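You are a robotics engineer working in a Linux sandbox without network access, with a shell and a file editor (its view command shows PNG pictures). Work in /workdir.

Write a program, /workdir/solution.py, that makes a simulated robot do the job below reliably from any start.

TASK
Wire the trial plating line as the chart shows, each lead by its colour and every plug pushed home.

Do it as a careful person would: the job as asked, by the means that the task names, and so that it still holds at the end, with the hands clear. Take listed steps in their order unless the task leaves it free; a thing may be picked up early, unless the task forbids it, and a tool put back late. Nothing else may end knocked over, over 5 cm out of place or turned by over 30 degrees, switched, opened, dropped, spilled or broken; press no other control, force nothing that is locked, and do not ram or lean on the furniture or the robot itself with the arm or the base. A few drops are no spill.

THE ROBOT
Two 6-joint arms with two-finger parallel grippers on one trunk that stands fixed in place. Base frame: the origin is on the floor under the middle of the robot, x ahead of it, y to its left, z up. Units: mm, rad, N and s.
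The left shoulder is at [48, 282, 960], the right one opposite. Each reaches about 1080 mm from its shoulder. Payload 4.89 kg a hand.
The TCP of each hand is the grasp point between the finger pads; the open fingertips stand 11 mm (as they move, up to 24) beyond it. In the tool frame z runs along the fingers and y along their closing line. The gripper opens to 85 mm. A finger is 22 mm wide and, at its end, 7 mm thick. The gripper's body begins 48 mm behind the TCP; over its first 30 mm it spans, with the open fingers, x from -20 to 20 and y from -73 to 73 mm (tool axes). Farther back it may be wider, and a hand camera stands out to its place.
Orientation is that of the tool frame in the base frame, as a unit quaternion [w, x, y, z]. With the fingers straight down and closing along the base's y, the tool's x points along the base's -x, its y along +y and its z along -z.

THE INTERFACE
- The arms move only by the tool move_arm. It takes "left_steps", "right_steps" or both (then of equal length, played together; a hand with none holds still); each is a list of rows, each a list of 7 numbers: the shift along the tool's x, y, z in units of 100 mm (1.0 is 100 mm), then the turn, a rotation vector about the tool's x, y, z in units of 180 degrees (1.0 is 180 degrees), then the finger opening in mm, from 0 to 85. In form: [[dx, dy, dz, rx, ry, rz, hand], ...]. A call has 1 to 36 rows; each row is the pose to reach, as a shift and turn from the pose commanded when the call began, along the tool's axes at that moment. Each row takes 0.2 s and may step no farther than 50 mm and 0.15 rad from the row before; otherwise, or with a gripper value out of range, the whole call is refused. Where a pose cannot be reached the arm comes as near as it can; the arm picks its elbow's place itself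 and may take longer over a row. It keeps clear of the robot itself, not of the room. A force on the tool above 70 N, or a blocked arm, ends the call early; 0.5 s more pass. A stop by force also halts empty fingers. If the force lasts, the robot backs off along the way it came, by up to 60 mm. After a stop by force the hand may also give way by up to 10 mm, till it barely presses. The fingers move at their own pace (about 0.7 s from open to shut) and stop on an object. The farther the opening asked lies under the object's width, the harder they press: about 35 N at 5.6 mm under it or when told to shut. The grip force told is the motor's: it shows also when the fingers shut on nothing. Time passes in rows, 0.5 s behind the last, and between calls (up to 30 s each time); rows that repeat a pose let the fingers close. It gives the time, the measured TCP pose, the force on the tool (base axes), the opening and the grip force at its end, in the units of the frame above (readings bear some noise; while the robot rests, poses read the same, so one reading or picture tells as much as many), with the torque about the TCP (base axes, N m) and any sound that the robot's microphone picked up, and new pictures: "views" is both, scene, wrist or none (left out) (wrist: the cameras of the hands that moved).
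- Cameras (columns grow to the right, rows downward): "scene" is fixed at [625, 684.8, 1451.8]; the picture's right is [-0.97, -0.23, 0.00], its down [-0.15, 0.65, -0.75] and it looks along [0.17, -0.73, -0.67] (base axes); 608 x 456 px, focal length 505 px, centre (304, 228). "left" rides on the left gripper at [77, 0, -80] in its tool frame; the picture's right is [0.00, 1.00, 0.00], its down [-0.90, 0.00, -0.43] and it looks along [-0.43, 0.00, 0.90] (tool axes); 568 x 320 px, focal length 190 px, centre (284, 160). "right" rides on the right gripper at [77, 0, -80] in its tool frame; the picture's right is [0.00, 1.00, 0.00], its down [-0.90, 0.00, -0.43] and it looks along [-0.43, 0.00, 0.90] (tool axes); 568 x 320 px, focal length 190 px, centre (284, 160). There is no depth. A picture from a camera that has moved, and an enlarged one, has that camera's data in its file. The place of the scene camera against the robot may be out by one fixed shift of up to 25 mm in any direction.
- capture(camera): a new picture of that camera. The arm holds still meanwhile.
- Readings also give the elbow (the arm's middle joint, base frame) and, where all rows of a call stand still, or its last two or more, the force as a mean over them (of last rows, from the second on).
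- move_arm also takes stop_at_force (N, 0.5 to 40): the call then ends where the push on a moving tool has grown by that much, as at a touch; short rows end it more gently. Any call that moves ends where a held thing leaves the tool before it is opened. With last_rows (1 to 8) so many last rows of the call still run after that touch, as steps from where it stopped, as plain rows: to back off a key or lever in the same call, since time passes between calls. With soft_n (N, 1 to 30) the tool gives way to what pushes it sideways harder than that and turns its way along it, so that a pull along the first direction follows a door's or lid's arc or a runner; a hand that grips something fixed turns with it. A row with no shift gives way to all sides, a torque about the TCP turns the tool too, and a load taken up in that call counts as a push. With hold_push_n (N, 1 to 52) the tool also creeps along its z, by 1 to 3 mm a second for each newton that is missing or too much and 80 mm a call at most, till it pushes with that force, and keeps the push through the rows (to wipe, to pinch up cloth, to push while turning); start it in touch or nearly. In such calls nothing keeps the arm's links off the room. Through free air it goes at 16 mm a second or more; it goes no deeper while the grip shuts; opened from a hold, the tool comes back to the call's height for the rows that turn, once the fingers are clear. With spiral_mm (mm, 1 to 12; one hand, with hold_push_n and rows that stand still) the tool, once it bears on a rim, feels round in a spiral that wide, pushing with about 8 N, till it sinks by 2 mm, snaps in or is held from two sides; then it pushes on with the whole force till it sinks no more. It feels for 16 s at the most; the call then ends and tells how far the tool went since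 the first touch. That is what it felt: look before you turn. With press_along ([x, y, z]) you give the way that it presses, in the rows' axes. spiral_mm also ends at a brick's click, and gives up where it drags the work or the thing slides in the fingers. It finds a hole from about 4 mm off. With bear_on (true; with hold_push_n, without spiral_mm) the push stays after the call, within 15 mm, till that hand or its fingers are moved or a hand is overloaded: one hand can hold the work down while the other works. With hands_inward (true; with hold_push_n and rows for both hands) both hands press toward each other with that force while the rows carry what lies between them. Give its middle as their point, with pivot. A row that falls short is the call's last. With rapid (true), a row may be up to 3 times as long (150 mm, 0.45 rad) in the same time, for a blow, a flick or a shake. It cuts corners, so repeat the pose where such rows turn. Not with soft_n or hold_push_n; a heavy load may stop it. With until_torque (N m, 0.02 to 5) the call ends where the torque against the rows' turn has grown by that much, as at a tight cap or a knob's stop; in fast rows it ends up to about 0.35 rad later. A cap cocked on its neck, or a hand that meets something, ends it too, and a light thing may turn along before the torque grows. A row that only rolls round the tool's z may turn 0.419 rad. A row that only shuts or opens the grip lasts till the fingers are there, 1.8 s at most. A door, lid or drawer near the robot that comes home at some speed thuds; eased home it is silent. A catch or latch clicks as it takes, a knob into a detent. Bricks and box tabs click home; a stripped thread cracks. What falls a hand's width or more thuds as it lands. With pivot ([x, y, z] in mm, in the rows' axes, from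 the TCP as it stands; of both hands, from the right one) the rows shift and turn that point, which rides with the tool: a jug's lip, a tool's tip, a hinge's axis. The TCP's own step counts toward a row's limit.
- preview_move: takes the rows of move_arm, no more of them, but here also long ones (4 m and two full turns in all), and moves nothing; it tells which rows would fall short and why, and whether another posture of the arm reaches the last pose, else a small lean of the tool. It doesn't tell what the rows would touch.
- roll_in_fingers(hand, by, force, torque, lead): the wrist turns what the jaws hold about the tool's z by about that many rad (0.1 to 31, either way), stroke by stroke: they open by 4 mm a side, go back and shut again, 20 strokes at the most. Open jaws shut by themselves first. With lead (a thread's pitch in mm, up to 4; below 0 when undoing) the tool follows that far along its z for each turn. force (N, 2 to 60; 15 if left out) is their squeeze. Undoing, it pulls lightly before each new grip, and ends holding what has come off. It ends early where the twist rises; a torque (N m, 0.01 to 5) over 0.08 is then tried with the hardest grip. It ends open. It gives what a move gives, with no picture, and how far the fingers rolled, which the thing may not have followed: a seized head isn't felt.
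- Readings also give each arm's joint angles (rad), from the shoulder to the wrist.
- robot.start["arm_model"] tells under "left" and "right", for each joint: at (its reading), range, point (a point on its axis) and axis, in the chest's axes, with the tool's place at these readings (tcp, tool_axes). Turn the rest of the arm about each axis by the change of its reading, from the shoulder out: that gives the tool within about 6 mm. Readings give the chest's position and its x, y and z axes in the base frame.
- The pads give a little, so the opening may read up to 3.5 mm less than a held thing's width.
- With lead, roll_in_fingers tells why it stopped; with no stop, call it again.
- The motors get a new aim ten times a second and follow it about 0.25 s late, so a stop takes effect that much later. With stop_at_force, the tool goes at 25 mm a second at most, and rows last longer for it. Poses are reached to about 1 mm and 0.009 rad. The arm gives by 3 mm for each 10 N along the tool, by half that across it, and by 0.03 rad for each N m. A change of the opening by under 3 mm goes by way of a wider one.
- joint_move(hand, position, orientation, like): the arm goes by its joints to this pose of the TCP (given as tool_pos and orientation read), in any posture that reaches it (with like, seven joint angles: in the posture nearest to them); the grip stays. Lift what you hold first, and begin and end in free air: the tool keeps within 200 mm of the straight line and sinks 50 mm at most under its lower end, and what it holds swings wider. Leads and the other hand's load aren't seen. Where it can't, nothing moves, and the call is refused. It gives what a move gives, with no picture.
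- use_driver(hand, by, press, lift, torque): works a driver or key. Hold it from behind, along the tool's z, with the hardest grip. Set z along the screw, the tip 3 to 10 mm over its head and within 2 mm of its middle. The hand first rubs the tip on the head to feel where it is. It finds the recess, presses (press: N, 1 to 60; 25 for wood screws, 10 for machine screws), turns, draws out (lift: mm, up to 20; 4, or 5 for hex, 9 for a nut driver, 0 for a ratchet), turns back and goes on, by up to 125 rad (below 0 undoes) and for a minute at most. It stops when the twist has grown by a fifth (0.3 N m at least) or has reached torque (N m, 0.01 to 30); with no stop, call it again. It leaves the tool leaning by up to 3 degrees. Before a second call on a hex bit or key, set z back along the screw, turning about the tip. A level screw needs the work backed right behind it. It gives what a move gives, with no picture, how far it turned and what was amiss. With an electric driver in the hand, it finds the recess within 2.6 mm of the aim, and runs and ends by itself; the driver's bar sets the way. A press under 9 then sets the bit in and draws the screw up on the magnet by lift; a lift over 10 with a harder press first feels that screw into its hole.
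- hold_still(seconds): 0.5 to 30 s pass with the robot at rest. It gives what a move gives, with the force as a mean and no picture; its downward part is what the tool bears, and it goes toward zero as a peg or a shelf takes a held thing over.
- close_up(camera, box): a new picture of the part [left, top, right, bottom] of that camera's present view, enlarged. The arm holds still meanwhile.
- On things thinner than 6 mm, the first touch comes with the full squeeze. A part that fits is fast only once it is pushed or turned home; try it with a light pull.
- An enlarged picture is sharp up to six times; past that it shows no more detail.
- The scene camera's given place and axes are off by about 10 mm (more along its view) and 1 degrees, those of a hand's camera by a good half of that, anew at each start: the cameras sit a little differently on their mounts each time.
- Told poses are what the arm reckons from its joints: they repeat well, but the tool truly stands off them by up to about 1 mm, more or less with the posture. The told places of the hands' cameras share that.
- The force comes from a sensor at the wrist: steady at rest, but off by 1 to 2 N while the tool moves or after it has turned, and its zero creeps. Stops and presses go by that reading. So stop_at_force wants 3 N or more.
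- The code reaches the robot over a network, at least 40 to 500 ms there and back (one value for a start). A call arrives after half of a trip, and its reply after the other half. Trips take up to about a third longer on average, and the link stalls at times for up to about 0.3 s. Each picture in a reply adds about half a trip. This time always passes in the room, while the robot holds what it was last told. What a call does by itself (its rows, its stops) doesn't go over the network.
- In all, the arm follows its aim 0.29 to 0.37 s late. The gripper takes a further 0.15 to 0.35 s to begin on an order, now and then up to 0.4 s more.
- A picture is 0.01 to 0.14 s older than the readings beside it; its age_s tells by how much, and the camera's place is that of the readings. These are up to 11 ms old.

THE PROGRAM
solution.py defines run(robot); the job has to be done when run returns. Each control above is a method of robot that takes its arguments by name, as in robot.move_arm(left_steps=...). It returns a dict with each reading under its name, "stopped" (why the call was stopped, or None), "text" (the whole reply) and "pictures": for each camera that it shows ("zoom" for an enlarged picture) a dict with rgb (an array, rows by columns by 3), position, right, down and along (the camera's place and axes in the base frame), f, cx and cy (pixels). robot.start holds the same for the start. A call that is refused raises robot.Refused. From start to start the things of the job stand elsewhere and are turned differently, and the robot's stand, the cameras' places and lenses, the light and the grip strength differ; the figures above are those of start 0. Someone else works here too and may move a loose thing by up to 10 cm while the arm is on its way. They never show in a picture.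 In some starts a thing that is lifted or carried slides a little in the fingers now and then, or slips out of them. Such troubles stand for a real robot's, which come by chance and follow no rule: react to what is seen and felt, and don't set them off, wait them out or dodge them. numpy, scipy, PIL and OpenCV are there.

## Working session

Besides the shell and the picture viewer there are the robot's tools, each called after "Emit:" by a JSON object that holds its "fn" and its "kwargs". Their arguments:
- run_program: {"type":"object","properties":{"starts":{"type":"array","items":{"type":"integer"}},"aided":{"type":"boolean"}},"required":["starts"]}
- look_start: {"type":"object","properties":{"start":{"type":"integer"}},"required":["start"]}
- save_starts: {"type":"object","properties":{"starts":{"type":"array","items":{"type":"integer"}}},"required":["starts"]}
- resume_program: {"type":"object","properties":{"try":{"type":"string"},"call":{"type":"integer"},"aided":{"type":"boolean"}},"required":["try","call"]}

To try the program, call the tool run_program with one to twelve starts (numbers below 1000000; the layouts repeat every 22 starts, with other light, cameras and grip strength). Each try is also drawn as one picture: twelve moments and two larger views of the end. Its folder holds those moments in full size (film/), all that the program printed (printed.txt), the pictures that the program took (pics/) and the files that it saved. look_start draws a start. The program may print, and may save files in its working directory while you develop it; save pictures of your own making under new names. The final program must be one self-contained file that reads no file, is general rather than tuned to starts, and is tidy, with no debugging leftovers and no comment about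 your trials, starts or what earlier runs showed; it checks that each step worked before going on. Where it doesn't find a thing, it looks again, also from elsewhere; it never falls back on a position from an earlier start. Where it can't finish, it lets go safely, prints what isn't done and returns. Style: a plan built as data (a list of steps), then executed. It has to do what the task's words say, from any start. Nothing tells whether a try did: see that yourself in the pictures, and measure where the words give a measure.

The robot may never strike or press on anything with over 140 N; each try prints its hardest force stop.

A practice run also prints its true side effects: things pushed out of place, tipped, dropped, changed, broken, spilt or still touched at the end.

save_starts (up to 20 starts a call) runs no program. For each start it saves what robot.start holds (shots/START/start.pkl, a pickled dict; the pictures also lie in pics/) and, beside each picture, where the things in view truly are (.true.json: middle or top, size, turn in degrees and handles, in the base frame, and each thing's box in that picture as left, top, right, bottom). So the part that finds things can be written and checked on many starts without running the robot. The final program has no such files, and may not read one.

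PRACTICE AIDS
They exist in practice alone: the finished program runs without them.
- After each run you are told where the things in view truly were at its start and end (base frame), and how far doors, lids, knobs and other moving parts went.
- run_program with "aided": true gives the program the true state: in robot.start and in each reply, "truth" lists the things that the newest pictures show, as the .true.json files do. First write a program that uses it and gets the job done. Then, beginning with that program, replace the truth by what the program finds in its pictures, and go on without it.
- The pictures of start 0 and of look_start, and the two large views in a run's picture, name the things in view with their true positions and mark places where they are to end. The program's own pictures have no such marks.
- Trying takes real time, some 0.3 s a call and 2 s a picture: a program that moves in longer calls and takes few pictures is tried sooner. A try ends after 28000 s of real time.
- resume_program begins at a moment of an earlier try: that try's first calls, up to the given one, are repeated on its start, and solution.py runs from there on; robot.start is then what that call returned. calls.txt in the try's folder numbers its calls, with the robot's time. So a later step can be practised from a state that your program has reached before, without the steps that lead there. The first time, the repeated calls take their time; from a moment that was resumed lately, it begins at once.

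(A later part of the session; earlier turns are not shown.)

```bash
cd /workdir && sleep 2; sed -n 1121,1700p solution.py
```

```text
        """Pinches a cable and draws it along at this height, so that its plug comes to lie free."""
        rig = self.rig
        self.come_over(hand, overlooking(spot))
        view = rig.picture_of(hand, box_around(spot.centre, [55.0, 55.0, 0.0]))
        near = Map([view], self.wood, spot.centre - 70.0, spot.centre + 70.0)
        room = near.room(spot.colour, [spot.along(at) for at in range(-30, 31, 5)])
        if (near.at(distance_from(near.masks[spot.colour]), spot.centre) > 4.0
                or near.finger_room(room, spot) < 2.0):
            raise Trouble(f"the {spot.colour} cable doesn't lie free where it was seen")
        pose = pinch_pose(spot)
        rig.go({hand: [backed_off(pose, 130.0)]})
        self.lower_to(hand, pose)
        rig.grip(hand, SHUT)
        if not 1.0 < rig.gap(hand) < 2.0 * CABLE_RADIUS + 1.0:
            raise Trouble("the fingers don't hold one cable")
        self.draw(hand, [shifted(pose, offset)
                         for offset in (height * Z, shift + height * Z, shift + DRAG_HEIGHT * Z)])
        self.let_go(hand)

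    # .................................................................................. sockets

    def push(self, hand, spiral):
        """Feels for the hole and pushes the plug in. Gives whether it was heard to snap home."""
        self.rig.play({hand: [[0, 0, 0, 0, 0, 0, SHUT]] * 2}, hold_push_n=22.0, spiral_mm=spiral,
                      press_along=(self.rig.pose(hand)[1].T @ X).tolist())
        return self.rig.heard("snap")

    def press_on(self, hand):
        """Presses a plug that is well in its hole over the last bit, and eases off."""
        rig = self.rig
        rig.move({hand: [shifted(rig.pose(hand), 13.0 * X)]}, step=1.3, stop_at_force=30.0)
        rig.move({hand: [shifted(rig.pose(hand), 0.15 * rig.force(hand))]})

    def plug_in(self, hand, connection):
        """Brings the held plug to its socket, feels for the hole and pushes the plug in."""
        rig = self.rig
        for spiral in (5.0, 8.0):
            self.look_at_held(hand)
            if not -22.0 < self.held.pitch < 9.0:
                raise Trouble("the plug sits askew in the fingers")
            touching = holding(self.held, connection.home.moved((BODY_HALF - PIN_TIP) * X))
            before, above = shifted(touching, -7.0 * X), shifted(touching, [-20.0, 0.0, 20.0])
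            self.draw(hand, [above, before])
            rig.move({hand: [shifted(touching, 10.0 * X)]}, step=3.0, stop_at_force=4.0)
            self.check_grip(hand)
            snapped = self.push(hand, spiral)
            if snapped or rig.pose(hand)[0][0] - touching[0][0] > 7.0:
                if not snapped:
                    self.press_on(hand)
                connection.proud = np.inf
                self.let_go(hand)
                return
            self.draw(hand, [before, above, holding(self.held, connection.waiting)])
        raise Trouble("the pin doesn't find the hole")

    def push_home(self, hand, connection):
        """Grips a plug that stands out of its socket and pushes it in."""
        pose = grasp_pose(connection.home.moved(-(connection.proud + 1.0) * X))
        self.come_over(hand, backed_off(pose, 150.0))
        self.rig.go({hand: [backed_off(pose, 40.0)]})
        if self.rig.move({hand: [pose]}, step=10.0, stop_at_force=CAUGHT):
            raise Trouble("something is in the fingers' way")
        self.rig.grip(hand, SHUT)
        self.check_grip(hand)
        self.press_on(hand)
        self.let_go(hand)

    def look_at_socket(self, connection):
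        """Measures from near by how far the plug stands out."""
        hand = min(SIDE, key=lambda hand: norm(self.rig.shoulder(hand) - connection.socket))
        pose = camera_at(connection.socket + [-100.0, 0.0, 280.0], tool_axes(0.0, 15.0))
        self.come_over(hand, pose, WIDE, slack=np.inf)
        corners = box_around(connection.home.along(-10.0), [45.0, 30.0, 0.0])
        self.measure(connection, self.rig.picture_of(hand, corners))

    def inspect(self, connection):
        self.look_at_socket(connection)
        if not connection.done:
            raise Trouble("the plug isn't home")


# ------------------------------------------------------------------------------------ planning

@dataclass
class Step:
    """One entry of a plan. Its action raises Trouble if it did not work."""
    action: callable
    arguments: tuple = ()


def hands_for(job, *poses):
    """The hands that can take all these poses, the nearer one first."""
    if not all(map(clears_instruments, poses)):
        return []
    return [hand for hand in sorted(SIDE, key=lambda hand: -SIDE[hand] * poses[0][0][1])
            if all(job.rig.reaches(hand, pose) for pose in poses)]


def margin(job, points):
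    """How far these points are within the bench top in front of the instruments."""
    low, high = job.corners
    return np.minimum(points - low, high - points)[..., :2].min(-1)


def free_for_fingers(job, spot):
    """Whether this spot is on the bench top and away from the plugs that are in."""
    plugs = [c.home.along(at) for c in job.connections if c.proud is not None
             for at in (CONE_END - 10.0, -BODY_HALF, BODY_HALF)]
    offsets = (np.reshape(plugs, (-1, 3)) - spot.centre) @ turn(Z, spot.yaw) + 12.0 * X
    return margin(job, spot.centre) > 12.0 and not (abs(offsets[:, :2]) < [36, 46]).all(1).any()


def hands_to_pick(job, plug):
    if abs(plug.yaw) > 150.0 or not free_for_fingers(job, plug):
        return []
    return hands_for(job, grasp_pose(plug), backed_off(grasp_pose(plug), 150.0), overlooking(plug))


def hands_to_insert(job, connection):
    pose = grasp_pose(connection.home)
    return hands_for(job, pose, shifted(pose, 25.0 * Z))


def within_lead(job, colour, point, length):
    return all(norm(point - c.home.along(CONE_END)) < length for c in job.inserted(colour))


def can_follow(job, hand, way):
    held = Plug(way[0].colour, PLUG_IN_HAND, X)
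    return hand in hands_for(job, *(holding(held, plug) for plug in way))


def room_about(job, room, plug):
    return job.map.at(room, np.array([plug.along(at) for at in (-20.0, 0.0, 25.0)])).min()


def handy(job, plug, hands):
    """Whether one of these hands can pick the plug up, even if it comes to lie a little off."""
    strays = [Plug(plug.colour, plug.centre + 15.0 * X, heading(plug.yaw + off))
              for off in (-15.0, 15.0)]
    return bool(set(hands).intersection(*(hands_to_pick(job, stray) for stray in strays)))


def covers(job, colour, points):
    """Which of these points the lead will hang over or near, once it is wired."""
    left, right = (c.socket[1] for c in job.connections if c.colour == colour)
    depth = 55.0 + 0.45 * np.sqrt(max(CABLE_LENGTH ** 2 - (left - right) ** 2, 0.0))
    aside = (2.0 * points[..., 1] - left - right) / (left - right + 80.0)
    return (points[..., 0] / depth) ** 4 + aside ** 4 < 1.0


def burying(job, colour, other):
    """The cost of wiring a lead while the other one lies loose where it is."""
    return min(0.3 * covers(job, colour, job.map.points(other)).sum(), 3.0 * MOVING)


def sweeping(job, plug):
    """The cost of other leads sliding down this plug's cable, as it rises, toward an edge.

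    A plug that goes over the edge pulls its whole lead off the bench.
    """
    cable, least = job.map.cable_from(plug), np.inf
    for other in COLOURS:
        if other != plug.colour and job.laid[other] >= job.laid[plug.colour]:
            crossings = np.flatnonzero(job.map.at(grown(job.map.masks[other], 6), cable))
            for index, rider in itertools.product(crossings, job.loose[other]):
                share = np.clip(1.6 - norm(rider.centre - cable[index]) / 150.0, 0.0, 1.0)
                slide = rider.centre + share * (cable[index:] - cable[index])
                least = margin(job, slide[slide[:, 0] < -50.0]).min(initial=least)
    return 0.3 * MOVING * np.clip(40.0 - least, 0.0, 50.0)


def welcome(job, colour):
    """For each place, how well a bit of this lead may lie there till its turn, from 0 to 100."""
    unwired, plane = job.unwired(), job.map.plane
    harm = np.maximum(45.0 - margin(job, plane), 0.0) ** 2 / 40.0
    for other in COLOURS:
        if other != colour:
            harm += (14.0 if other in unwired else 2.0) * covers(job, other, plane)
            in_the_way = other in unwired and any(burying(job, lead, other) > 0.5 * MOVING
                                                  for lead in unwired if lead != other)
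            harm += (20.0 if in_the_way else 2.0) * grown(job.map.masks[other], 12)
    return 100.0 - np.minimum(cv2.GaussianBlur(harm, (0, 0), 6.0), 100.0)


def clear_places(job, plug):
    """The places where this plug could be left, each as (cost, plug)."""
    room = distance_from(job.map.others(plug.colour))
    (front, right, _), (_, left, _) = job.corners
    for x, y, yaw in itertools.product(np.arange(front + 45.0, -85.0, 20.0),
                                       np.arange(right + 50.0, left - 45.0, 25.0),
                                       np.arange(-90.0, 91.0, 30.0)):
        place = Plug(plug.colour, np.array([x, y, BODY_RADIUS]), heading(yaw))
        clear = room_about(job, room, place)
        if clear > 20.0 and within_lead(job, plug.colour, place.centre, CABLE_LENGTH - 70.0):
            yield 3.0 * max(38.0 - clear, 0.0), place


def spare_place(job, hand):
    """A place near the held plug, as clear as may be, to leave it when a step has failed."""
    plug = job.held.carried(*grip_frame(job.rig.pose(hand)))
    choices = [(cost + 0.4 * norm((place.centre - plug.centre)[:2])
                + 0.5 * abs(place.yaw - plug.yaw), place)
               for cost, place in clear_places(job, plug)]
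    for cost, place in sorted(choices, key=itemgetter(0)):
        if cost < MOVING and hand in hands_to_pick(job, place):
            return place
    return Plug(plug.colour, np.array([min(plug.centre[0], -80.0), plug.centre[1], BODY_RADIUS]),
                heading(plug.yaw))


def plan_handover(job, hand, plug, takers):
    """Where to leave the second plug of a lead for the other hand: a cost and a place, or None."""
    room = job.map.room(plug.colour, job.map.cable_from(plug)[:20])
    goal = job.empty(plug.colour)[0].waiting
    choices = [(cost + 3.0 * max(38.0 - room_about(job, room, place), 0.0) + 0.1 * abs(place.yaw)
                + 0.1 * norm(place.centre - goal.centre), place)
               for cost, place in clear_places(job, plug)]
    for cost, place in sorted(choices, key=itemgetter(0)):
        if hand in hands_to_pick(job, place) and handy(job, place, takers):
            return cost, place
    return None


def plan_putting_aside(job, hand, plug, takers, stranding):
    """How to lay a hanging lead where it hinders no other.

    stranding is the cost of leaving it out of the takers' reach.
    Gives a cost, the held plug's way and its place, or None.
    """
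    layer, curves = welcome(job, plug.colour), bows()
    strain = 100.0 * (norm(np.diff(curves, 2, axis=1) / 10.0) ** 2).sum(1)
    about_plug = grid([-15.0, -15.0, 0.0], 20.0 * X, 15.0 * Y, 3, 3)
    choices, best = [], None
    for cost, place in clear_places(job, plug):
        harm = strain + 3.0 * (100.0 - job.map.at(layer, behind(place, curves[:, 2::3]))).sum(1)
        cost += (100.0 - job.map.at(layer, behind(place, about_plug))).sum()
        choices.append((cost + harm.min(), place, behind(place, curves[harm.argmin()])))
    for cost, place, curve in sorted(choices, key=itemgetter(0)):
        if best and cost >= best[0]:
            break
        if hand in hands_to_pick(job, place):
            cost += 0.0 if handy(job, place, takers) else stranding
            way = laying_way(place, curve, job.rig.shoulder(hand))
            if (not best or cost < best[0]) and can_follow(job, hand, way[::2]):
                best = cost, [*way, place.hovering], place
    return best


def plan_laying(job, hand, connection):
    """How to lay a hanging lead on the way to a socket, so that its other plug lies free.

    Gives a cost and the held plug's way, or None.
    """
    end, partner = connection.home, next(c for c in job.empty(connection.colour) if c != connection)
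    room, takers = distance_from(job.map.others(end.colour)), hands_to_insert(job, partner)
    choices, wired = [], set(COLOURS) - set(job.unwired())
    for curve in behind(end, bows()):
        landed = Plug(end.colour, curve[-4], unit(curve[-1] - curve[-6]))
        if (margin(job, curve).min() > 15.0 and margin(job, curve[-6:]).min() > 50.0
                and curve[-6:, 0].max() < -90.0):
            wrong_side = (landed.centre - end.centre)[1] * (partner.socket - end.centre)[1] < 0.0
            crowding = max(48.0 - room_about(job, room, landed), 0.0)
            choices.append((0.2 * crowding ** 2 + 150.0 * wrong_side
                            + 4.0 * sum(covers(job, other, curve[-18:]).sum() for other in wired)
                            + 0.04 * norm(landed.centre - partner.waiting.centre)
                            + 0.1 * abs(landed.centre[0] + 190.0)
                            + 0.1 * abs(abs(landed.yaw) - 80.0), curve, landed))
    for cost, curve, landed in sorted(choices, key=itemgetter(0)):
        way = laying_way(end, curve, job.rig.shoulder(hand))
        if handy(job, landed, takers) and can_follow(job, hand, way[::2]):
            return cost, [*way, connection.waiting]
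    return None


def plan_lift(job, hand, plug):
    """How to lift a whole lead by this plug. Gives a cost and the plug's way, or None."""
    others = [p for p in job.loose[plug.colour] if p is not plug] or hidden_ends(job, plug.colour)
    far_end = (others or [plug])[0].along(BODY_HALF)
    spot = np.r_[np.clip(far_end[0], job.corners[0][0] + 50.0, -90.0), far_end[1:]]
    shoulder = job.rig.shoulder(hand)
    nearest = np.array([job.corners[0][0] + 60.0, plug.centre[1], 0.0])
    nearest[1] += 120.0 * SIDE[hand]
    for share in np.linspace(0.0, 1.0, 16):
        way = lifting_way(plug, spot + share * (nearest - spot), shoulder)
        if can_follow(job, hand, way):
            return 0.25 * share * norm(nearest - spot), way
    return None


def ways_with_second_plug(job, hand, plug):
    """The way, if there is one, to take a held plug to its socket or toward it."""
    connection, = job.empty(plug.colour)
    takers = hands_to_insert(job, connection)
    if hand in takers:
        yield 0.0, [Step(job.carry, (hand, connection.waiting)),
                    Step(job.plug_in, (hand, connection)), Step(job.inspect, (connection,))]
    elif handover := plan_handover(job, hand, plug, takers):
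        cost, place = handover
        yield MOVING + cost, [Step(job.carry, (hand, place.hovering)),
                              Step(job.set_down, (hand, place))]


def ways_with_hanging_lead(job, hand, plug):
    """The ways to put a lead's first plug in or, if that won't do yet, to put the lead aside."""
    colour, ways, takers = plug.colour, [], []
    buried = sum(burying(job, colour, other) for other in job.unwired() if other != colour)
    for connection in job.empty(colour):
        hands = hands_to_insert(job, connection)
        takers += hands
        if hand in hands and (laying := plan_laying(job, hand, connection)):
            cost, way = laying
            ways.append((buried + cost, [Step(job.lay_lead, (hand, way)),
                                         Step(job.plug_in, (hand, connection)),
                                         Step(job.inspect, (connection,))]))
    blocked = buried > 0.7 * MOVING
    if blocked or not ways:
        if aside := plan_putting_aside(job, hand, plug, takers, (0.7 if blocked else 9.0) * MOVING):
            cost, way, place = aside
            ways.append((MOVING * (1.0 + 0.5 * job.attempts[colour]) + 0.2 * cost,
                         [Step(job.lay_lead, (hand, way)), Step(job.set_down, (hand, place))]))
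    return ways


def ways_to_take(job, colour):
    """The ways to go on with a lead by picking up one of its plugs, each as (cost, steps)."""
    hanging = {}
    for plug in job.loose[colour]:
        room = job.map.room(colour, [plug.along(at) for at in range(-40, 31, 5)])
        if job.map.finger_room(room, plug) < 4.5:
            continue
        risk = (max(30.0 - room_about(job, room, plug), 0.0) + sweeping(job, plug)
                + 1.5 * MOVING * job.tries_at(plug))
        for hand in hands_to_pick(job, plug):
            picking = Step(job.pick_up, (hand, plug))
            if job.inserted(colour):
                for cost, steps in ways_with_second_plug(job, hand, plug):
                    yield risk + cost, [picking, *steps]
            elif lift := plan_lift(job, hand, plug):
                if hand not in hanging:
                    hanging[hand] = ways_with_hanging_lead(job, hand, plug)
                lifting = Step(job.lift_lead, (hand, lift[1]))
                for cost, steps in hanging[hand]:
                    yield risk + lift[0] + cost, [picking, lifting, *steps]


def tugs(job, plug):
    """The pulls on its cable that move a plug, as (cost, spot, shift, height, the moved plug)."""
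    cable = job.map.cable_from(plug)
    room, own = job.map.room(plug.colour, cable), grown(job.map.masks[plug.colour], 2)
    wired = np.zeros_like(own)
    for colour in set(COLOURS) - {plug.colour, *job.unwired()}:
        wired |= grown(job.map.masks[colour], 22)
    shifts = np.concatenate([length * heading(np.arange(0.0, 360.0, 20.0))
                             for length in (50.0, 80.0, 120.0, 160.0)])
    for index in range(6, len(cable) - 1):
        yaw = (yaw_of(cable[index - 1] - cable[index + 1]) + 90.0) % 180.0 - 90.0
        spot = Plug(plug.colour, cable[index], heading(yaw))
        clear = job.map.finger_room(room, spot)
        if (clear < 5.0 or not job.map.at(own, spot.centre) or not free_for_fingers(job, spot)
                or not hands_for(job, pinch_pose(spot), overlooking(spot))):
            continue
        risk = 2.0 * index + max(12.0 - clear, 0.0) + 40.0 * job.tries_at(spot)
        for shift, chain in zip(shifts, dragged(cable[:index + 1], shifts)):
            moved = Plug(plug.colour, chain[1], unit(chain[0] - chain[3]))
            crossing = job.map.at(wired, np.linspace(spot.centre, chain[-1], 9)[2:])
            if (norm(moved.centre - plug.centre) > 25.0 and margin(job, chain[-1]) > 40.0
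                    and within_lead(job, plug.colour, chain[-1], CABLE_LENGTH - 10.0 * (index + 1))
                    and not crossing[-1]):
                cost = (risk + 3.0 * max(40.0 - room_about(job, room, moved), 0.0)
                        + 25.0 * crossing.any() + 0.1 * norm(shift) + 0.2 * abs(moved.yaw)
                        + 0.5 * max(moved.centre[0] + 90.0, 0.0))
                yield cost, spot, shift, CARRY_HEIGHT if crossing.any() else DRAG_HEIGHT, moved


def ways_to_free(job, plug):
    """A way, if there is one, to draw a plug by its cable to where it can be gripped."""
    choices = sorted(tugs(job, plug), key=itemgetter(0))
    for bother, strict in ((3.0 * MOVING, True), (4.0 * MOVING, False)):
        for cost, spot, shift, height, moved in choices:
            pinch = pinch_pose(spot)
            hands = hands_for(job, pinch, shifted(pinch, shift), overlooking(spot),
                              backed_off(pinch, 130.0), shifted(pinch, shift + 110.0 * Z))
            if hands and (hands_to_pick(job, moved) or not strict):
                yield (bother + 0.5 * cost + sweeping(job, plug),
                       [Step(job.draw_cable, (hands[0], spot, shift, height))])
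                return


def hidden_ends(job, colour):
    """The ends of a lead at which no plug was made out, the likeliest first."""
    known = [plug.centre for plug in job.loose[colour]]
    known += [c.home.along(at) for c in job.inserted(colour) for at in (0.0, -50.0)]

    def apart(end):
        return min((norm(end.centre - centre) for centre in known), default=np.inf)

    return sorted((end for end in job.map.ends(colour) if apart(end) > 60.0),
                  key=apart, reverse=True)


def best_way(job, colour):
    """The cheapest way to go on with this lead, as (cost, steps)."""
    ways = [(0.0, [Step(job.push_home, (hand, connection)), Step(job.inspect, (connection,))])
            for connection in job.inserted(colour) if not connection.done
            for hand in hands_to_insert(job, connection)] or list(ways_to_take(job, colour))
    if not any(cost < 3.0 * MOVING for cost, _ in ways):
        plugs, missing = job.loose[colour], len(job.empty(colour))
        if len(plugs) < missing:
            plugs = (plugs + hidden_ends(job, colour))[:missing + 1]
        ways += [(cost + 1.5 * MOVING * (rank == missing), steps) for rank, plug in enumerate(plugs)
                 for cost, steps in ways_to_free(job, plug)]
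    return min(ways, key=itemgetter(0), default=(np.inf, []))


def costs_of_going_first(job):
    """For each unwired lead, the cost of the best order of work that begins with it.

    A lead should not be drawn from under another, nor be wired over one: it is put aside instead,
    which matters less if it has far to go anyway.
    """
    unwired = job.unwired()
    pairs = list(itertools.permutations(unwired, 2))
    buried = {pair: burying(job, *pair) for pair in pairs}
    under = {(lead, other): 0.8 * MOVING * job.lies_on(other, lead) for lead, other in pairs}
    far = {lead: min((norm(plug.centre - c.socket) for plug in job.loose[lead]
                      for c in job.empty(lead)), default=0.0) for lead in unwired}

    def cost(lead, *later):
        aside = MOVING * (1.0 + 0.5 * job.attempts[lead]) - 0.05 * far[lead]
        return (min(sum(buried[lead, other] for other in later), aside)
                + sum(under[lead, other] for other in later)
                + (0.98 * cost(*later) if later else 0.0))

    return {lead: min(cost(*order) for order in itertools.permutations(unwired) if order[0] == lead)
            for lead in unwired}


def plan_next(job):
    """The steps for the lead to work on next. A begun one comes first, unless it keeps failing."""
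    first = costs_of_going_first(job)
    costs = {colour: (first.get(colour, -2.0 * MOVING)
                      + 0.6 * MOVING * max(job.attempts[colour] - 6, 0))
             for colour in COLOURS if job.attempts[colour] < ATTEMPTS
             and not all(c.done for c in job.connections if c.colour == colour)}
    best = np.inf, []
    for colour in sorted(costs, key=costs.get):
        if costs[colour] < best[0]:
            cost, steps = best_way(job, colour)
            bother = 0.3 * max(cost - 2.0 * MOVING, 0.0)
            best = min(best, (costs[colour] + bother, steps), key=itemgetter(0))
    return best[1]


# ----------------------------------------------------------------------------------- executing

def make_safe(job):
    """Sets down whatever is held and lifts the hands clear of the bench."""
    for hand in SIDE:
        try:
            shut = job.rig.opening[hand] == SHUT
            if shut:
                job.rig.grip(hand, SHUT)
            if shut and job.held and job.rig.gap(hand) > 1.5:
                job.set_down(hand, spare_place(job, hand))
            elif shut or (job.connections and job.rig.pose(hand)[0][2] < 125.0):
                job.let_go(hand)
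        except (Trouble, job.rig.robot.Refused) as trouble:
            print(f"The {hand} hand is hindered: {trouble}")


def execute(job, steps):
    """Runs the steps till one fails. Gives whether all of them worked."""
    for step in steps:
        try:
            step.action(*step.arguments)
        except (Trouble, job.rig.robot.Refused, *UNREADABLE) as trouble:
            print(f"{step.action.__name__}: {str(trouble).split(';')[0]}")
            make_safe(job)
            return False
    return True


def look(job, action):
    """Runs a step that looks for something, again from elsewhere if need be."""
    if not any(execute(job, [Step(action, (again,))]) for again in range(4)):
        raise Trouble("no standpoint shows what is needed")


def wire(job):
    """Surveys the bench, plans the next steps and runs them, till all plugs are seen home."""
    idle, worked = 0, True
    while idle < 4:
        idle += 1
        if not execute(job, [Step(job.survey, (idle - worked,))]):
            continue
        if all(connection.done for connection in job.connections):
            return
        if steps := plan_next(job):
            _, thing, *_ = steps[0].arguments
            job.attempts[thing.colour] += 1
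            if isinstance(thing, Plug):
                job.tried.append(thing)
            idle, worked = 0, execute(job, steps)


def run(robot):
    job = Job(robot)
    plan = [Step(look, (job, job.look_around)),
            Step(look, (job, job.locate_sockets)),
            Step(look, (job, job.study_chart)),
            Step(wire, (job,)),
            Step(job.park)]
    try:
        execute(job, plan)
    except Stuck as reason:
        print(f"Stopped: {reason}")
    missing = [str(connection) for connection in job.connections if not connection.done]
    if not job.connections:
        print("Not done: nothing is wired, as the sockets or the chart were not found.")
    elif missing:
        print("Not done: " + "; ".join(missing))
    else:
        print("All ten plugs are home.")
```

Emit:
{"fn": "run_program", "kwargs": {"starts": [441,442,444,446,447,451,452,453,456,458,459,460], "aided": false}}

```text
start 441: the program ran to its end; ended at 1288 s after 490 calls; force stops 0; side effects: none; picture: runs/021_start441/film.png
truly, at the start (base frame, mm): red lead middle [674.0, -127.0, 743.0]; red plug middle [800.0, -67.0, 746.0], turned -90.0 degrees; red plug middle [800.0, -187.0, 746.0], turned -90.0 degrees; yellow lead middle [614.0, 38.0, 741.0]; yellow plug middle [714.0, 135.0, 747.0], turned -71.0 degrees; yellow plug middle [751.0, 22.0, 746.0], turned -72.0 degrees; blue lead middle [729.0, -436.0, 743.0]; blue plug middle [838.0, -350.0, 746.0], turned -77.0 degrees; blue plug middle [864.0, -467.0, 746.0], turned -77.0 degrees; green lead middle [671.0, 256.0, 743.0]; green plug middle [757.0, 365.0, 746.0], turned -64.0 degrees; green plug middle [810.0, 257.0, 746.0], turned -64.0 degrees; black lead middle [705.0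, 93.0, 743.0]; black plug middle [820.0, 170.0, 746.0], turned -82.0 degrees; black plug middle [837.0, 51.0, 746.0], turned -82.0 degrees
truly, at the end (base frame, mm): red lead middle [790.0, 138.0, 761.0]; red plug middle [893.0, 277.0, 785.0], turned -90.0 degrees; red plug middle [893.0, -5.0, 785.0], turned -90.0 degrees; yellow lead middle [772.0, 255.0, 762.0]; yellow plug middle [893.0, 333.0, 785.0], turned -90.0 degrees; yellow plug middle [893.0, 183.0, 785.0], turned -90.0 degrees; blue lead middle [798.0, -34.0, 768.0]; blue plug middle [893.0, -192.0, 785.0], turned -90.0 degrees; blue plug middle [893.0, 117.0, 785.0], turned 90.0 degrees; green lead middle [772.0, -316.0, 777.0]; green plug middle [893.0, -357.0, 785.0], turned -90.0 degrees; green plug middle [893.0, -258.0, 785.0], turned 90.0 degrees; black lead middle [811.0, -250.0, 767.0]; black plug middle [893.0, -75.0, 785.0], turned -90.0 degrees; black plug middle [893.0, -423.0, 785.0], turned -90.0 degrees
truly, parts that move: top parts cabinet drawer slides from 0 (shut) to 365 (open) mm: 0 at the start, 0 to 0 on the way, 0 at the end
The chart, from left to right: yellow, red, yellow, blue, red, black, blue, green, green, black
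All ten plugs are home.

start 442: the program ran to its end; ended at 1105 s after 456 calls; force stops 0; side effects: none; picture: runs/021_start442/film.png
truly, at the start (base frame, mm): red lead middle [733.0, -178.0, 743.0]; red plug middle [877.0, -144.0, 746.0], turned -111.0 degrees; red plug middle [834.0, -255.0, 746.0], turned -111.0 degrees; yellow lead middle [676.0, -65.0, 743.0]; yellow plug middle [800.0, -2.0, 746.0], turned -89.0 degrees; yellow plug middle [802.0, -122.0, 746.0], turned -89.0 degrees; blue lead middle [662.0, -411.0, 743.0]; blue plug middle [763.0, -315.0, 746.0], turned -72.0 degrees; blue plug middle [800.0, -429.0, 746.0], turned -72.0 degrees; green lead middle [654.0, 326.0, 743.0]; green plug middle [790.0, 358.0, 746.0], turned -102.0 degrees; green plug middle [764.0, 241.0, 746.0], turned -102.0 degrees; black lead middle [717.0, 92.0, 743.0]; black plug middle [816.0, 189.0, 746.0], turned -71.0 degrees; black plug middle [855.0, 75.0, 746.0], turned -71.0 degrees
truly, at the end (base frame, mm): red lead middle [791.0, 127.0, 763.0]; red plug middle [893.0, 277.0, 785.0], turned -90.0 degrees; red plug middle [893.0, -5.0, 785.0], turned -90.0 degrees; yellow lead middle [772.0, 262.0, 761.0]; yellow plug middle [893.0, 333.0, 785.0], turned -90.0 degrees; yellow plug middle [893.0, 183.0, 785.0], turned -90.0 degrees; blue lead middle [797.0, -34.0, 771.0]; blue plug middle [893.0, -192.0, 785.0], turned -90.0 degrees; blue plug middle [893.0, 117.0, 785.0], turned 91.0 degrees; green lead middle [799.0, -322.0, 781.0]; green plug middle [893.0, -258.0, 785.0], turned -90.0 degrees; green plug middle [893.0, -357.0, 785.0], turned 90.0 degrees; black lead middle [813.0, -254.0, 790.0]; black plug middle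 [893.0, -75.0, 785.0], turned 91.0 degrees; black plug middle [893.0, -423.0, 785.0], turned -90.0 degrees
truly, parts that move: top parts cabinet drawer slides from 0 (shut) to 365 (open) mm: 0 at the start, 0 to 0 on the way, 0 at the end
The chart, from left to right: yellow, red, yellow, blue, red, black, blue, green, green, black
All ten plugs are home.

start 444: the program ran to its end; ended at 897 s after 405 calls; force stops 0; side effects: none; picture: runs/021_start444/film.png
truly, at the start (base frame, mm): red lead middle [604.0, -226.0, 740.0]; red plug middle [715.0, -144.0, 746.0], turned -79.0 degrees; red plug middle [738.0, -260.0, 746.0], turned -79.0 degrees; yellow lead middle [700.0, 7.0, 744.0]; yellow plug middle [790.0, 114.0, 746.0], turned -62.0 degrees; yellow plug middle [839.0, 5.0, 746.0], turned -66.0 degrees; blue lead middle [716.0, -376.0, 743.0]; blue plug middle [829.0, -295.0, 746.0], turned -80.0 degrees; blue plug middle [851.0, -413.0, 746.0], turned -80.0 degrees; green lead middle [718.0, 321.0, 743.0]; green plug middle [830.0, 403.0, 746.0], turned -79.0 degrees; green plug middle [852.0, 285.0, 746.0], turned -79.0 degrees; black lead middle [769.0, 59.0, 743.0]; black plug middle [846.0, 166.0, 746.0], turned -65.0 degrees; black plug middle [915.0, 66.0, 746.0], turned -64.0 degrees
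truly, at the end (base frame, mm): red lead middle [789.0, 138.0, 764.0]; red plug middle [893.0, 277.0, 785.0], turned -90.0 degrees; red plug middle [893.0, -5.0, 785.0], turned -91.0 degrees; yellow lead middle [772.0, 259.0, 761.0]; yellow plug middle [893.0, 333.0, 785.0], turned -90.0 degrees; yellow plug middle [893.0, 183.0, 785.0], turned -90.0 degrees; blue lead middle [799.0, -33.0, 767.0]; blue plug middle [893.0, -192.0, 785.0], turned -90.0 degrees; blue plug middle [893.0, 117.0, 785.0], turned 89.0 degrees; green lead middle [772.0, -302.0, 780.0]; green plug middle [893.0, -258.0, 785.0], turned 90.0 degrees; green plug middle [893.0, -357.0, 785.0], turned -90.0 degrees; black lead middle [812.0, -250.0, 774.0]; black plug middle [893.0, -423.0, 785.0], turned 90.0 degrees; black plug middle [893.0, -75.0, 785.0], turned -90.0 degrees
truly, parts that move: top parts cabinet drawer slides from 0 (shut) to 365 (open) mm: 0 at the start, 0 to 0 on the way, 0 at the end
The chart, from left to right: yellow, red, yellow, blue, red, black, blue, green, green, black
All ten plugs are home.

start 446: the program ran to its end; ended at 959 s after 433 calls; force stops 0; side effects: none; picture: runs/021_start446/film.png
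truly, at the start (base frame, mm): red lead middle [607.0, -70.0, 740.0]; red plug middle [744.0, -89.0, 746.0], turned -123.0 degrees; red plug middle [678.0, -189.0, 747.0], turned -123.0 degrees; yellow lead middle [663.0, 134.0, 743.0]; yellow plug middle [796.0, 161.0, 746.0], turned -104.0 degrees; yellow plug middle [773.0, 45.0, 746.0], turned -101.0 degrees; blue lead middle [706.0, -173.0, 743.0]; blue plug middle [845.0, -183.0, 746.0], turned -120.0 degrees; blue plug middle [785.0, -288.0, 746.0], turned -120.0 degrees; green lead middle [710.0, 455.0, 743.0]; green plug middle [847.0, 429.0, 746.0], turned -127.0 degrees; green plug middle [775.0, 332.0, 746.0], turned -127.0 degrees; black lead middle [726.0, 137.0, 744.0]; black plug middle [841.0, 205.0, 746.0], turned -91.0 degrees; black plug middle [860.0, 87.0, 746.0], turned -82.0 degrees
truly, at the end (base frame, mm): red lead middle [790.0, 189.0, 762.0]; red plug middle [893.0, 327.0, 785.0], turned -90.0 degrees; red plug middle [893.0, 45.0, 785.0], turned -90.0 degrees; yellow lead middle [772.0, 311.0, 761.0]; yellow plug middle [893.0, 383.0, 785.0], turned -90.0 degrees; yellow plug middle [893.0, 233.0, 785.0], turned -90.0 degrees; blue lead middle [797.0, 12.0, 762.0]; blue plug middle [893.0, 167.0, 785.0], turned -90.0 degrees; blue plug middle [893.0, -142.0, 785.0], turned -91.0 degrees; green lead middle [771.0, -256.0, 777.0]; green plug middle [893.0, -307.0, 785.0], turned -90.0 degrees; green plug middle [893.0, -208.0, 785.0], turned 90.0 degrees; black lead middle [809.0, -201.0, 783.0]; black plug middle [893.0, -373.0, 785.0], turned 90.0 degrees; black plug middle [893.0, -25.0, 785.0], turned 90.0 degrees
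The chart, from left to right: yellow, red, yellow, blue, red, black, blue, green, green, black
All ten plugs are home.

start 447: the program ran to its end; ended at 1006 s after 419 calls; force stops 0; side effects: none; picture: runs/021_start447/film.png
truly, at the start (base frame, mm): red lead middle [645.0, -244.0, 744.0]; red plug middle [702.0, -129.0, 746.0], turned -58.0 degrees; red plug middle [792.0, -212.0, 747.0], turned -55.0 degrees; yellow lead middle [711.0, -89.0, 743.0]; yellow plug middle [831.0, -17.0, 746.0], turned -85.0 degrees; yellow plug middle [842.0, -136.0, 746.0], turned -85.0 degrees; blue lead middle [656.0, -269.0, 743.0]; blue plug middle [794.0, -268.0, 747.0], turned -117.0 degrees; blue plug middle [745.0, -376.0, 746.0], turned -115.0 degrees; green lead middle [670.0, 178.0, 743.0]; green plug middle [808.0, 195.0, 746.0], turned -109.0 degrees; green plug middle [769.0, 81.0, 747.0], turned -109.0 degrees; black lead middle [730.0, 45.0, 743.0]; black plug middle [830.0, 142.0, 746.0], turned -71.0 degrees; black plug middle [868.0, 28.0, 746.0], turned -71.0 degrees
truly, at the end (base frame, mm): red lead middle [789.0, 84.0, 763.0]; red plug middle [893.0, 227.0, 785.0], turned -90.0 degrees; red plug middle [893.0, -55.0, 785.0], turned -90.0 degrees; yellow lead middle [772.0, 207.0, 761.0]; yellow plug middle [893.0, 283.0, 785.0], turned -90.0 degrees; yellow plug middle [893.0, 133.0, 785.0], turned -90.0 degrees; blue lead middle [798.0, -87.0, 765.0]; blue plug middle [893.0, -242.0, 785.0], turned 90.0 degrees; blue plug middle [893.0, 67.0, 785.0], turned 90.0 degrees; green lead middle [770.0, -353.0, 761.0]; green plug middle [893.0, -308.0, 785.0], turned -90.0 degrees; green plug middle [893.0, -407.0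, 785.0], turned -90.0 degrees; black lead middle [809.0, -301.0, 776.0]; black plug middle [893.0, -473.0, 785.0], turned 90.0 degrees; black plug middle [893.0, -125.0, 785.0], turned 90.0 degrees
The chart, from left to right: yellow, red, yellow, blue, red, black, blue, green, green, black
pick_up: something lies under the fingers
All ten plugs are home.

start 451: the program ran to its end; ended at 900 s after 401 calls; force stops 0; side effects: none; picture: runs/021_start451/film.png
truly, at the start (base frame, mm): red lead middle [615.0, -117.0, 741.0]; red plug middle [749.0, -75.0, 746.0], turned -90.0 degrees; red plug middle [732.0, -181.0, 746.0], turned -97.0 degrees; yellow lead middle [672.0, 12.0, 743.0]; yellow plug middle [767.0, 113.0, 747.0], turned -68.0 degrees; yellow plug middle [811.0, 1.0, 746.0], turned -72.0 degrees; blue lead middle [726.0, -254.0, 743.0]; blue plug middle [856.0, -205.0, 746.0], turned -95.0 degrees; blue plug middle [845.0, -325.0, 746.0], turned -95.0 degrees; green lead middle [668.0, 359.0, 743.0]; green plug middle [803.0, 325.0, 746.0], turned -130.0 degrees; green plug middle [726.0, 232.0, 746.0], turned -130.0 degrees; black lead middle [721.0, 150.0, 743.0]; black plug middle [844.0, 214.0, 746.0], turned -88.0 degrees; black plug middle [848.0, 93.0, 746.0], turned -88.0 degrees
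truly, at the end (base frame, mm): red lead middle [790.0, 133.0, 764.0]; red plug middle [893.0, -5.0, 785.0], turned 90.0 degrees; red plug middle [893.0, 277.0, 785.0], turned -90.0 degrees; yellow lead middle [771.0, 256.0, 771.0]; yellow plug middle [893.0, 183.0, 785.0], turned 90.0 degrees; yellow plug middle [893.0, 333.0, 785.0], turned -90.0 degrees; blue lead middle [797.0, -39.0, 763.0]; blue plug middle [893.0, 117.0, 785.0], turned -90.0 degrees; blue plug middle [893.0, -192.0, 785.0], turned -90.0 degrees; green lead middle [771.0, -303.0, 779.0]; green plug middle [893.0, -357.0, 785.0], turned 89.0 degrees; green plug middle [893.0, -258.0, 785.0], turned -90.0 degrees; black lead middle [812.0, -249.0, 772.0]; black plug middle [893.0, -423.0, 785.0], turned 90.0 degrees; black plug middle [893.0, -75.0, 785.0], turned -90.0 degrees
The chart, from left to right: yellow, red, yellow, blue, red, black, blue, green, green, black
All ten plugs are home.

start 452: the program ran to its end; ended at 1117 s after 459 calls; force stops 0; side effects: none; picture: runs/021_start452/film.png
truly, at the start (base frame, mm): red lead middle [678.0, -93.0, 744.0]; red plug middle [815.0, -27.0, 746.0], turned -84.0 degrees; red plug middle [791.0, -148.0, 746.0], turned -85.0 degrees; yellow lead middle [665.0, -86.0, 743.0]; yellow plug middle [746.0, 27.0, 746.0], turned -61.0 degrees; yellow plug middle [804.0, -77.0, 746.0], turned -61.0 degrees; blue lead middle [716.0, -262.0, 743.0]; blue plug middle [844.0, -206.0, 746.0], turned -92.0 degrees; blue plug middle [840.0, -326.0, 746.0], turned -92.0 degrees; green lead middle [630.0, 161.0, 742.0]; green plug middle [729.0, 259.0, 747.0], turned -71.0 degrees; green plug middle [768.0, 146.0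, 746.0], turned -71.0 degrees; black lead middle [723.0, 234.0, 743.0]; black plug middle [855.0, 280.0, 746.0], turned -96.0 degrees; black plug middle [841.0, 160.0, 746.0], turned -96.0 degrees
truly, at the end (base frame, mm): red lead middle [791.0, 133.0, 762.0]; red plug middle [893.0, -5.0, 785.0], turned 90.0 degrees; red plug middle [893.0, 277.0, 785.0], turned -90.0 degrees; yellow lead middle [772.0, 254.0, 762.0]; yellow plug middle [893.0, 333.0, 785.0], turned -90.0 degrees; yellow plug middle [893.0, 183.0, 785.0], turned -90.0 degrees; blue lead middle [797.0, -38.0, 762.0]; blue plug middle [893.0, 117.0, 785.0], turned -90.0 degrees; blue plug middle [893.0, -192.0, 785.0], turned -90.0 degrees; green lead middle [770.0, -300.0, 776.0]; green plug middle [893.0, -258.0, 785.0], turned 90.0 degrees; green plug middle [893.0, -357.0, 785.0], turned -90.0 degrees; black lead middle [812.0, -250.0, 773.0]; black plug middle [893.0, -423.0, 785.0], turned 90.0 degrees; black plug middle [893.0, -75.0, 785.0], turned -90.0 degrees
truly, parts that move: top parts cabinet drawer slides from 0 (shut) to 365 (open) mm: 0 at the start, 0 to 0 on the way, 0 at the end
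The chart, from left to right: yellow, red, yellow, blue, red, black, blue, green, green, black
All ten plugs are home.

start 453: the program ran to its end; ended at 959 s after 405 calls; force stops 0; side effects: none; picture: runs/021_start453/film.png
truly, at the start (base frame, mm): red lead middle [684.0, -218.0, 743.0]; red plug middle [798.0, -139.0, 746.0], turned -81.0 degrees; red plug middle [817.0, -257.0, 746.0], turned -81.0 degrees; yellow lead middle [655.0, -13.0, 743.0]; yellow plug middle [745.0, 94.0, 746.0], turned -66.0 degrees; yellow plug middle [794.0, -16.0, 746.0], turned -66.0 degrees; blue lead middle [700.0, -456.0, 743.0]; blue plug middle [803.0, -363.0, 746.0], turned -74.0 degrees; blue plug middle [837.0, -478.0, 746.0], turned -74.0 degrees; green lead middle [774.0, 414.0, 743.0]; green plug middle [912.0, 406.0, 746.0], turned -119.0 degrees; green plug middle [854.0, 301.0, 746.0], turned -119.0 degrees; black lead middle [740.0, 195.0, 743.0]; black plug middle [879.0, 205.0, 746.0], turned -112.0 degrees; black plug middle [836.0, 94.0, 746.0], turned -111.0 degrees
truly, at the end (base frame, mm): red lead middle [789.0, 138.0, 763.0]; red plug middle [893.0, 277.0, 785.0], turned -90.0 degrees; red plug middle [893.0, -5.0, 785.0], turned -90.0 degrees; yellow lead middle [772.0, 261.0, 761.0]; yellow plug middle [893.0, 333.0, 785.0], turned -90.0 degrees; yellow plug middle [893.0, 183.0, 785.0], turned -90.0 degrees; blue lead middle [798.0, -34.0, 771.0]; blue plug middle [893.0, -192.0, 785.0], turned -90.0 degrees; blue plug middle [893.0, 117.0, 785.0], turned 90.0 degrees; green lead middle [771.0, -305.0, 775.0]; green plug middle [893.0, -258.0, 785.0], turned 90.0 degrees; green plug middle [893.0, -357.0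, 785.0], turned -90.0 degrees; black lead middle [813.0, -250.0, 786.0]; black plug middle [893.0, -423.0, 785.0], turned 90.0 degrees; black plug middle [893.0, -75.0, 785.0], turned -90.0 degrees
truly, parts that move: top parts cabinet drawer slides from 0 (shut) to 365 (open) mm: 0 at the start, 0 to 0 on the way, 0 at the end
The chart, from left to right: yellow, red, yellow, blue, red, black, blue, green, green, black
All ten plugs are home.

start 456: the program ran to its end; ended at 808 s after 376 calls; force stops 0; side effects: none; picture: runs/021_start456/film.png
truly, at the start (base frame, mm): red lead middle [607.0, -90.0, 740.0]; red plug middle [743.0, -85.0, 746.0], turned -107.0 degrees; red plug middle [710.0, -174.0, 746.0], turned -110.0 degrees; yellow lead middle [634.0, 29.0, 743.0]; yellow plug middle [743.0, 117.0, 746.0], turned -74.0 degrees; yellow plug middle [768.0, 3.0, 746.0], turned -77.0 degrees; blue lead middle [661.0, -428.0, 743.0]; blue plug middle [739.0, -313.0, 746.0], turned -59.0 degrees; blue plug middle [800.0, -416.0, 746.0], turned -59.0 degrees; green lead middle [618.0, 172.0, 742.0]; green plug middle [709.0, 277.0, 746.0], turned -67.0 degrees; green plug middle [757.0, 168.0, 746.0], turned -67.0 degrees; black lead middle [730.0, 30.0, 743.0]; black plug middle [845.0, 108.0, 746.0], turned -82.0 degrees; black plug middle [862.0, -11.0, 746.0], turned -81.0 degrees
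truly, at the end (base frame, mm): red lead middle [791.0, 132.0, 764.0]; red plug middle [893.0, -5.0, 785.0], turned 90.0 degrees; red plug middle [893.0, 277.0, 785.0], turned -90.0 degrees; yellow lead middle [772.0, 256.0, 762.0]; yellow plug middle [893.0, 333.0, 785.0], turned -90.0 degrees; yellow plug middle [893.0, 183.0, 785.0], turned -90.0 degrees; blue lead middle [797.0, -39.0, 766.0]; blue plug middle [893.0, -192.0, 785.0], turned 90.0 degrees; blue plug middle [893.0, 117.0, 785.0], turned 91.0 degrees; green lead middle [771.0, -302.0, 760.0]; green plug middle [893.0, -258.0, 785.0], turned -90.0 degrees; green plug middle [893.0, -357.0, 785.0], turned -90.0 degrees; black lead middle [809.0, -248.0, 773.0]; black plug middle [893.0, -75.0, 785.0], turned -90.0 degrees; black plug middle [893.0, -423.0, 785.0], turned -90.0 degrees
truly, parts that move: top parts cabinet drawer slides from 0 (shut) to 365 (open) mm: 0 at the start, 0 to 0 on the way, 0 at the end
The chart, from left to right: yellow, red, yellow, blue, red, black, blue, green, green, black
All ten plugs are home.

start 458: the program ran to its end; ended at 1135 s after 458 calls; force stops 0; side effects: none; picture: runs/021_start458/film.png
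truly, at the start (base frame, mm): red lead middle [683.0, -71.0, 743.0]; red plug middle [820.0, -28.0, 746.0], turned -97.0 degrees; red plug middle [795.0, -145.0, 746.0], turned -95.0 degrees; yellow lead middle [625.0, -37.0, 743.0]; yellow plug middle [761.0, 21.0, 746.0], turned -87.0 degrees; yellow plug middle [740.0, -91.0, 746.0], turned -86.0 degrees; blue lead middle [617.0, -335.0, 741.0]; blue plug middle [750.0, -297.0, 746.0], turned -100.0 degrees; blue plug middle [731.0, -414.0, 746.0], turned -100.0 degrees; green lead middle [789.0, 419.0, 743.0]; green plug middle [927.0, 403.0, 746.0], turned -122.0 degrees; green plug middle [863.0, 302.0, 746.0], turned -122.0 degrees; black lead middle [685.0, 219.0, 743.0]; black plug middle [824.0, 209.0, 746.0], turned -120.0 degrees; black plug middle [764.0, 105.0, 746.0], turned -120.0 degrees
truly, at the end (base frame, mm): red lead middle [790.0, 138.0, 761.0]; red plug middle [893.0, 277.0, 785.0], turned -90.0 degrees; red plug middle [893.0, -5.0, 785.0], turned -90.0 degrees; yellow lead middle [772.0, 255.0, 773.0]; yellow plug middle [893.0, 183.0, 785.0], turned 90.0 degrees; yellow plug middle [893.0, 333.0, 785.0], turned -90.0 degrees; blue lead middle [798.0, -39.0, 765.0]; blue plug middle [893.0, -192.0, 785.0], turned 90.0 degrees; blue plug middle [893.0, 117.0, 785.0], turned 90.0 degrees; green lead middle [771.0, -307.0, 777.0]; green plug middle [893.0, -357.0, 785.0], turned 90.0 degrees; green plug middle [893.0, -258.0, 785.0], turned -90.0 degrees; black lead middle [813.0, -250.0, 785.0]; black plug middle [893.0, -75.0, 785.0], turned 90.0 degrees; black plug middle [893.0, -423.0, 785.0], turned -90.0 degrees
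truly, parts that move: top parts cabinet drawer slides from 0 (shut) to 365 (open) mm: 0 at the start, 0 to 0 on the way, 0 at the end
The chart, from left to right: yellow, red, yellow, blue, red, black, blue, green, green, black
All ten plugs are home.

start 459: the program ran to its end; ended at 935 s after 429 calls; force stops 0; side effects: none; picture: runs/021_start459/film.png
truly, at the start (base frame, mm): red lead middle [685.0, -117.0, 743.0]; red plug middle [795.0, -32.0, 746.0], turned -78.0 degrees; red plug middle [820.0, -149.0, 746.0], turned -78.0 degrees; yellow lead middle [719.0, 104.0, 744.0]; yellow plug middle [867.0, 129.0, 746.0], turned -104.0 degrees; yellow plug middle [813.0, 19.0, 746.0], turned -99.0 degrees; blue lead middle [692.0, -441.0, 743.0]; blue plug middle [781.0, -335.0, 746.0], turned -65.0 degrees; blue plug middle [831.0, -444.0, 746.0], turned -65.0 degrees; green lead middle [669.0, 195.0, 744.0]; green plug middle [799.0, 245.0, 746.0], turned -95.0 degrees; green plug middle [789.0, 126.0, 746.0], turned -94.0 degrees; black lead middle [712.0, 127.0, 743.0]; black plug middle [842.0, 174.0, 746.0], turned -95.0 degrees; black plug middle [832.0, 54.0, 746.0], turned -100.0 degrees
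truly, at the end (base frame, mm): red lead middle [790.0, 138.0, 762.0]; red plug middle [893.0, 277.0, 785.0], turned -90.0 degrees; red plug middle [893.0, -5.0, 785.0], turned -90.0 degrees; yellow lead middle [772.0, 254.0, 772.0]; yellow plug middle [893.0, 183.0, 785.0], turned 90.0 degrees; yellow plug middle [893.0, 333.0, 785.0], turned -90.0 degrees; blue lead middle [797.0, -34.0, 774.0]; blue plug middle [893.0, -192.0, 785.0], turned -90.0 degrees; blue plug middle [893.0, 117.0, 785.0], turned 90.0 degrees; green lead middle [770.0, -310.0, 763.0]; green plug middle [893.0, -357.0, 785.0], turned 90.0 degrees; green plug middle [893.0, -258.0, 785.0], turned 90.0 degrees; black lead middle [809.0, -251.0, 777.0]; black plug middle [893.0, -75.0, 785.0], turned -90.0 degrees; black plug middle [893.0, -423.0, 785.0], turned -91.0 degrees
The chart, from left to right: yellow, red, yellow, blue, red, black, blue, green, green, black
All ten plugs are home.

start 460: the program ran to its end; ended at 1180 s after 431 calls; force stops 0; side effects: none; picture: runs/021_start460/film.png
truly, at the start (base frame, mm): red lead middle [596.0, -271.0, 738.0]; red plug middle [705.0, -186.0, 746.0], turned -78.0 degrees; red plug middle [731.0, -302.0, 747.0], turned -78.0 degrees; yellow lead middle [704.0, 12.0, 743.0]; yellow plug middle [826.0, 78.0, 746.0], turned -87.0 degrees; yellow plug middle [832.0, -42.0, 746.0], turned -87.0 degrees; blue lead middle [702.0, -340.0, 743.0]; blue plug middle [841.0, -350.0, 746.0], turned -120.0 degrees; blue plug middle [781.0, -455.0, 746.0], turned -120.0 degrees; green lead middle [674.0, 258.0, 743.0]; green plug middle [807.0, 299.0, 746.0], turned -98.0 degrees; green plug middle [790.0, 181.0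, 746.0], turned -98.0 degrees; black lead middle [699.0, 42.0, 744.0]; black plug middle [801.0, 135.0, 746.0], turned -73.0 degrees; black plug middle [839.0, 20.0, 746.0], turned -75.0 degrees
truly, at the end (base frame, mm): red lead middle [789.0, 89.0, 762.0]; red plug middle [892.0, 227.0, 785.0], turned -90.0 degrees; red plug middle [893.0, -55.0, 785.0], turned -90.0 degrees; yellow lead middle [772.0, 210.0, 761.0]; yellow plug middle [893.0, 283.0, 785.0], turned -90.0 degrees; yellow plug middle [893.0, 133.0, 785.0], turned -90.0 degrees; blue lead middle [798.0, -86.0, 762.0]; blue plug middle [893.0, 67.0, 785.0], turned -90.0 degrees; blue plug middle [893.0, -242.0, 785.0], turned -90.0 degrees; green lead middle [773.0, -352.0, 779.0]; green plug middle [893.0, -308.0, 785.0], turned -90.0 degrees; green plug middle [893.0, -407.0, 785.0], turned 90.0 degrees; black lead middle [809.0, -300.0, 784.0]; black plug middle [893.0, -125.0, 785.0], turned -90.0 degrees; black plug middle [893.0, -473.0, 785.0], turned -91.0 degrees
truly, parts that move: top parts cabinet drawer slides from 0 (shut) to 365 (open) mm: 0 at the start, 0 to 0 on the way, 0 at the end
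The chart, from left to right: yellow, red, yellow, blue, red, black, blue, green, green, black
All ten plugs are home.
```

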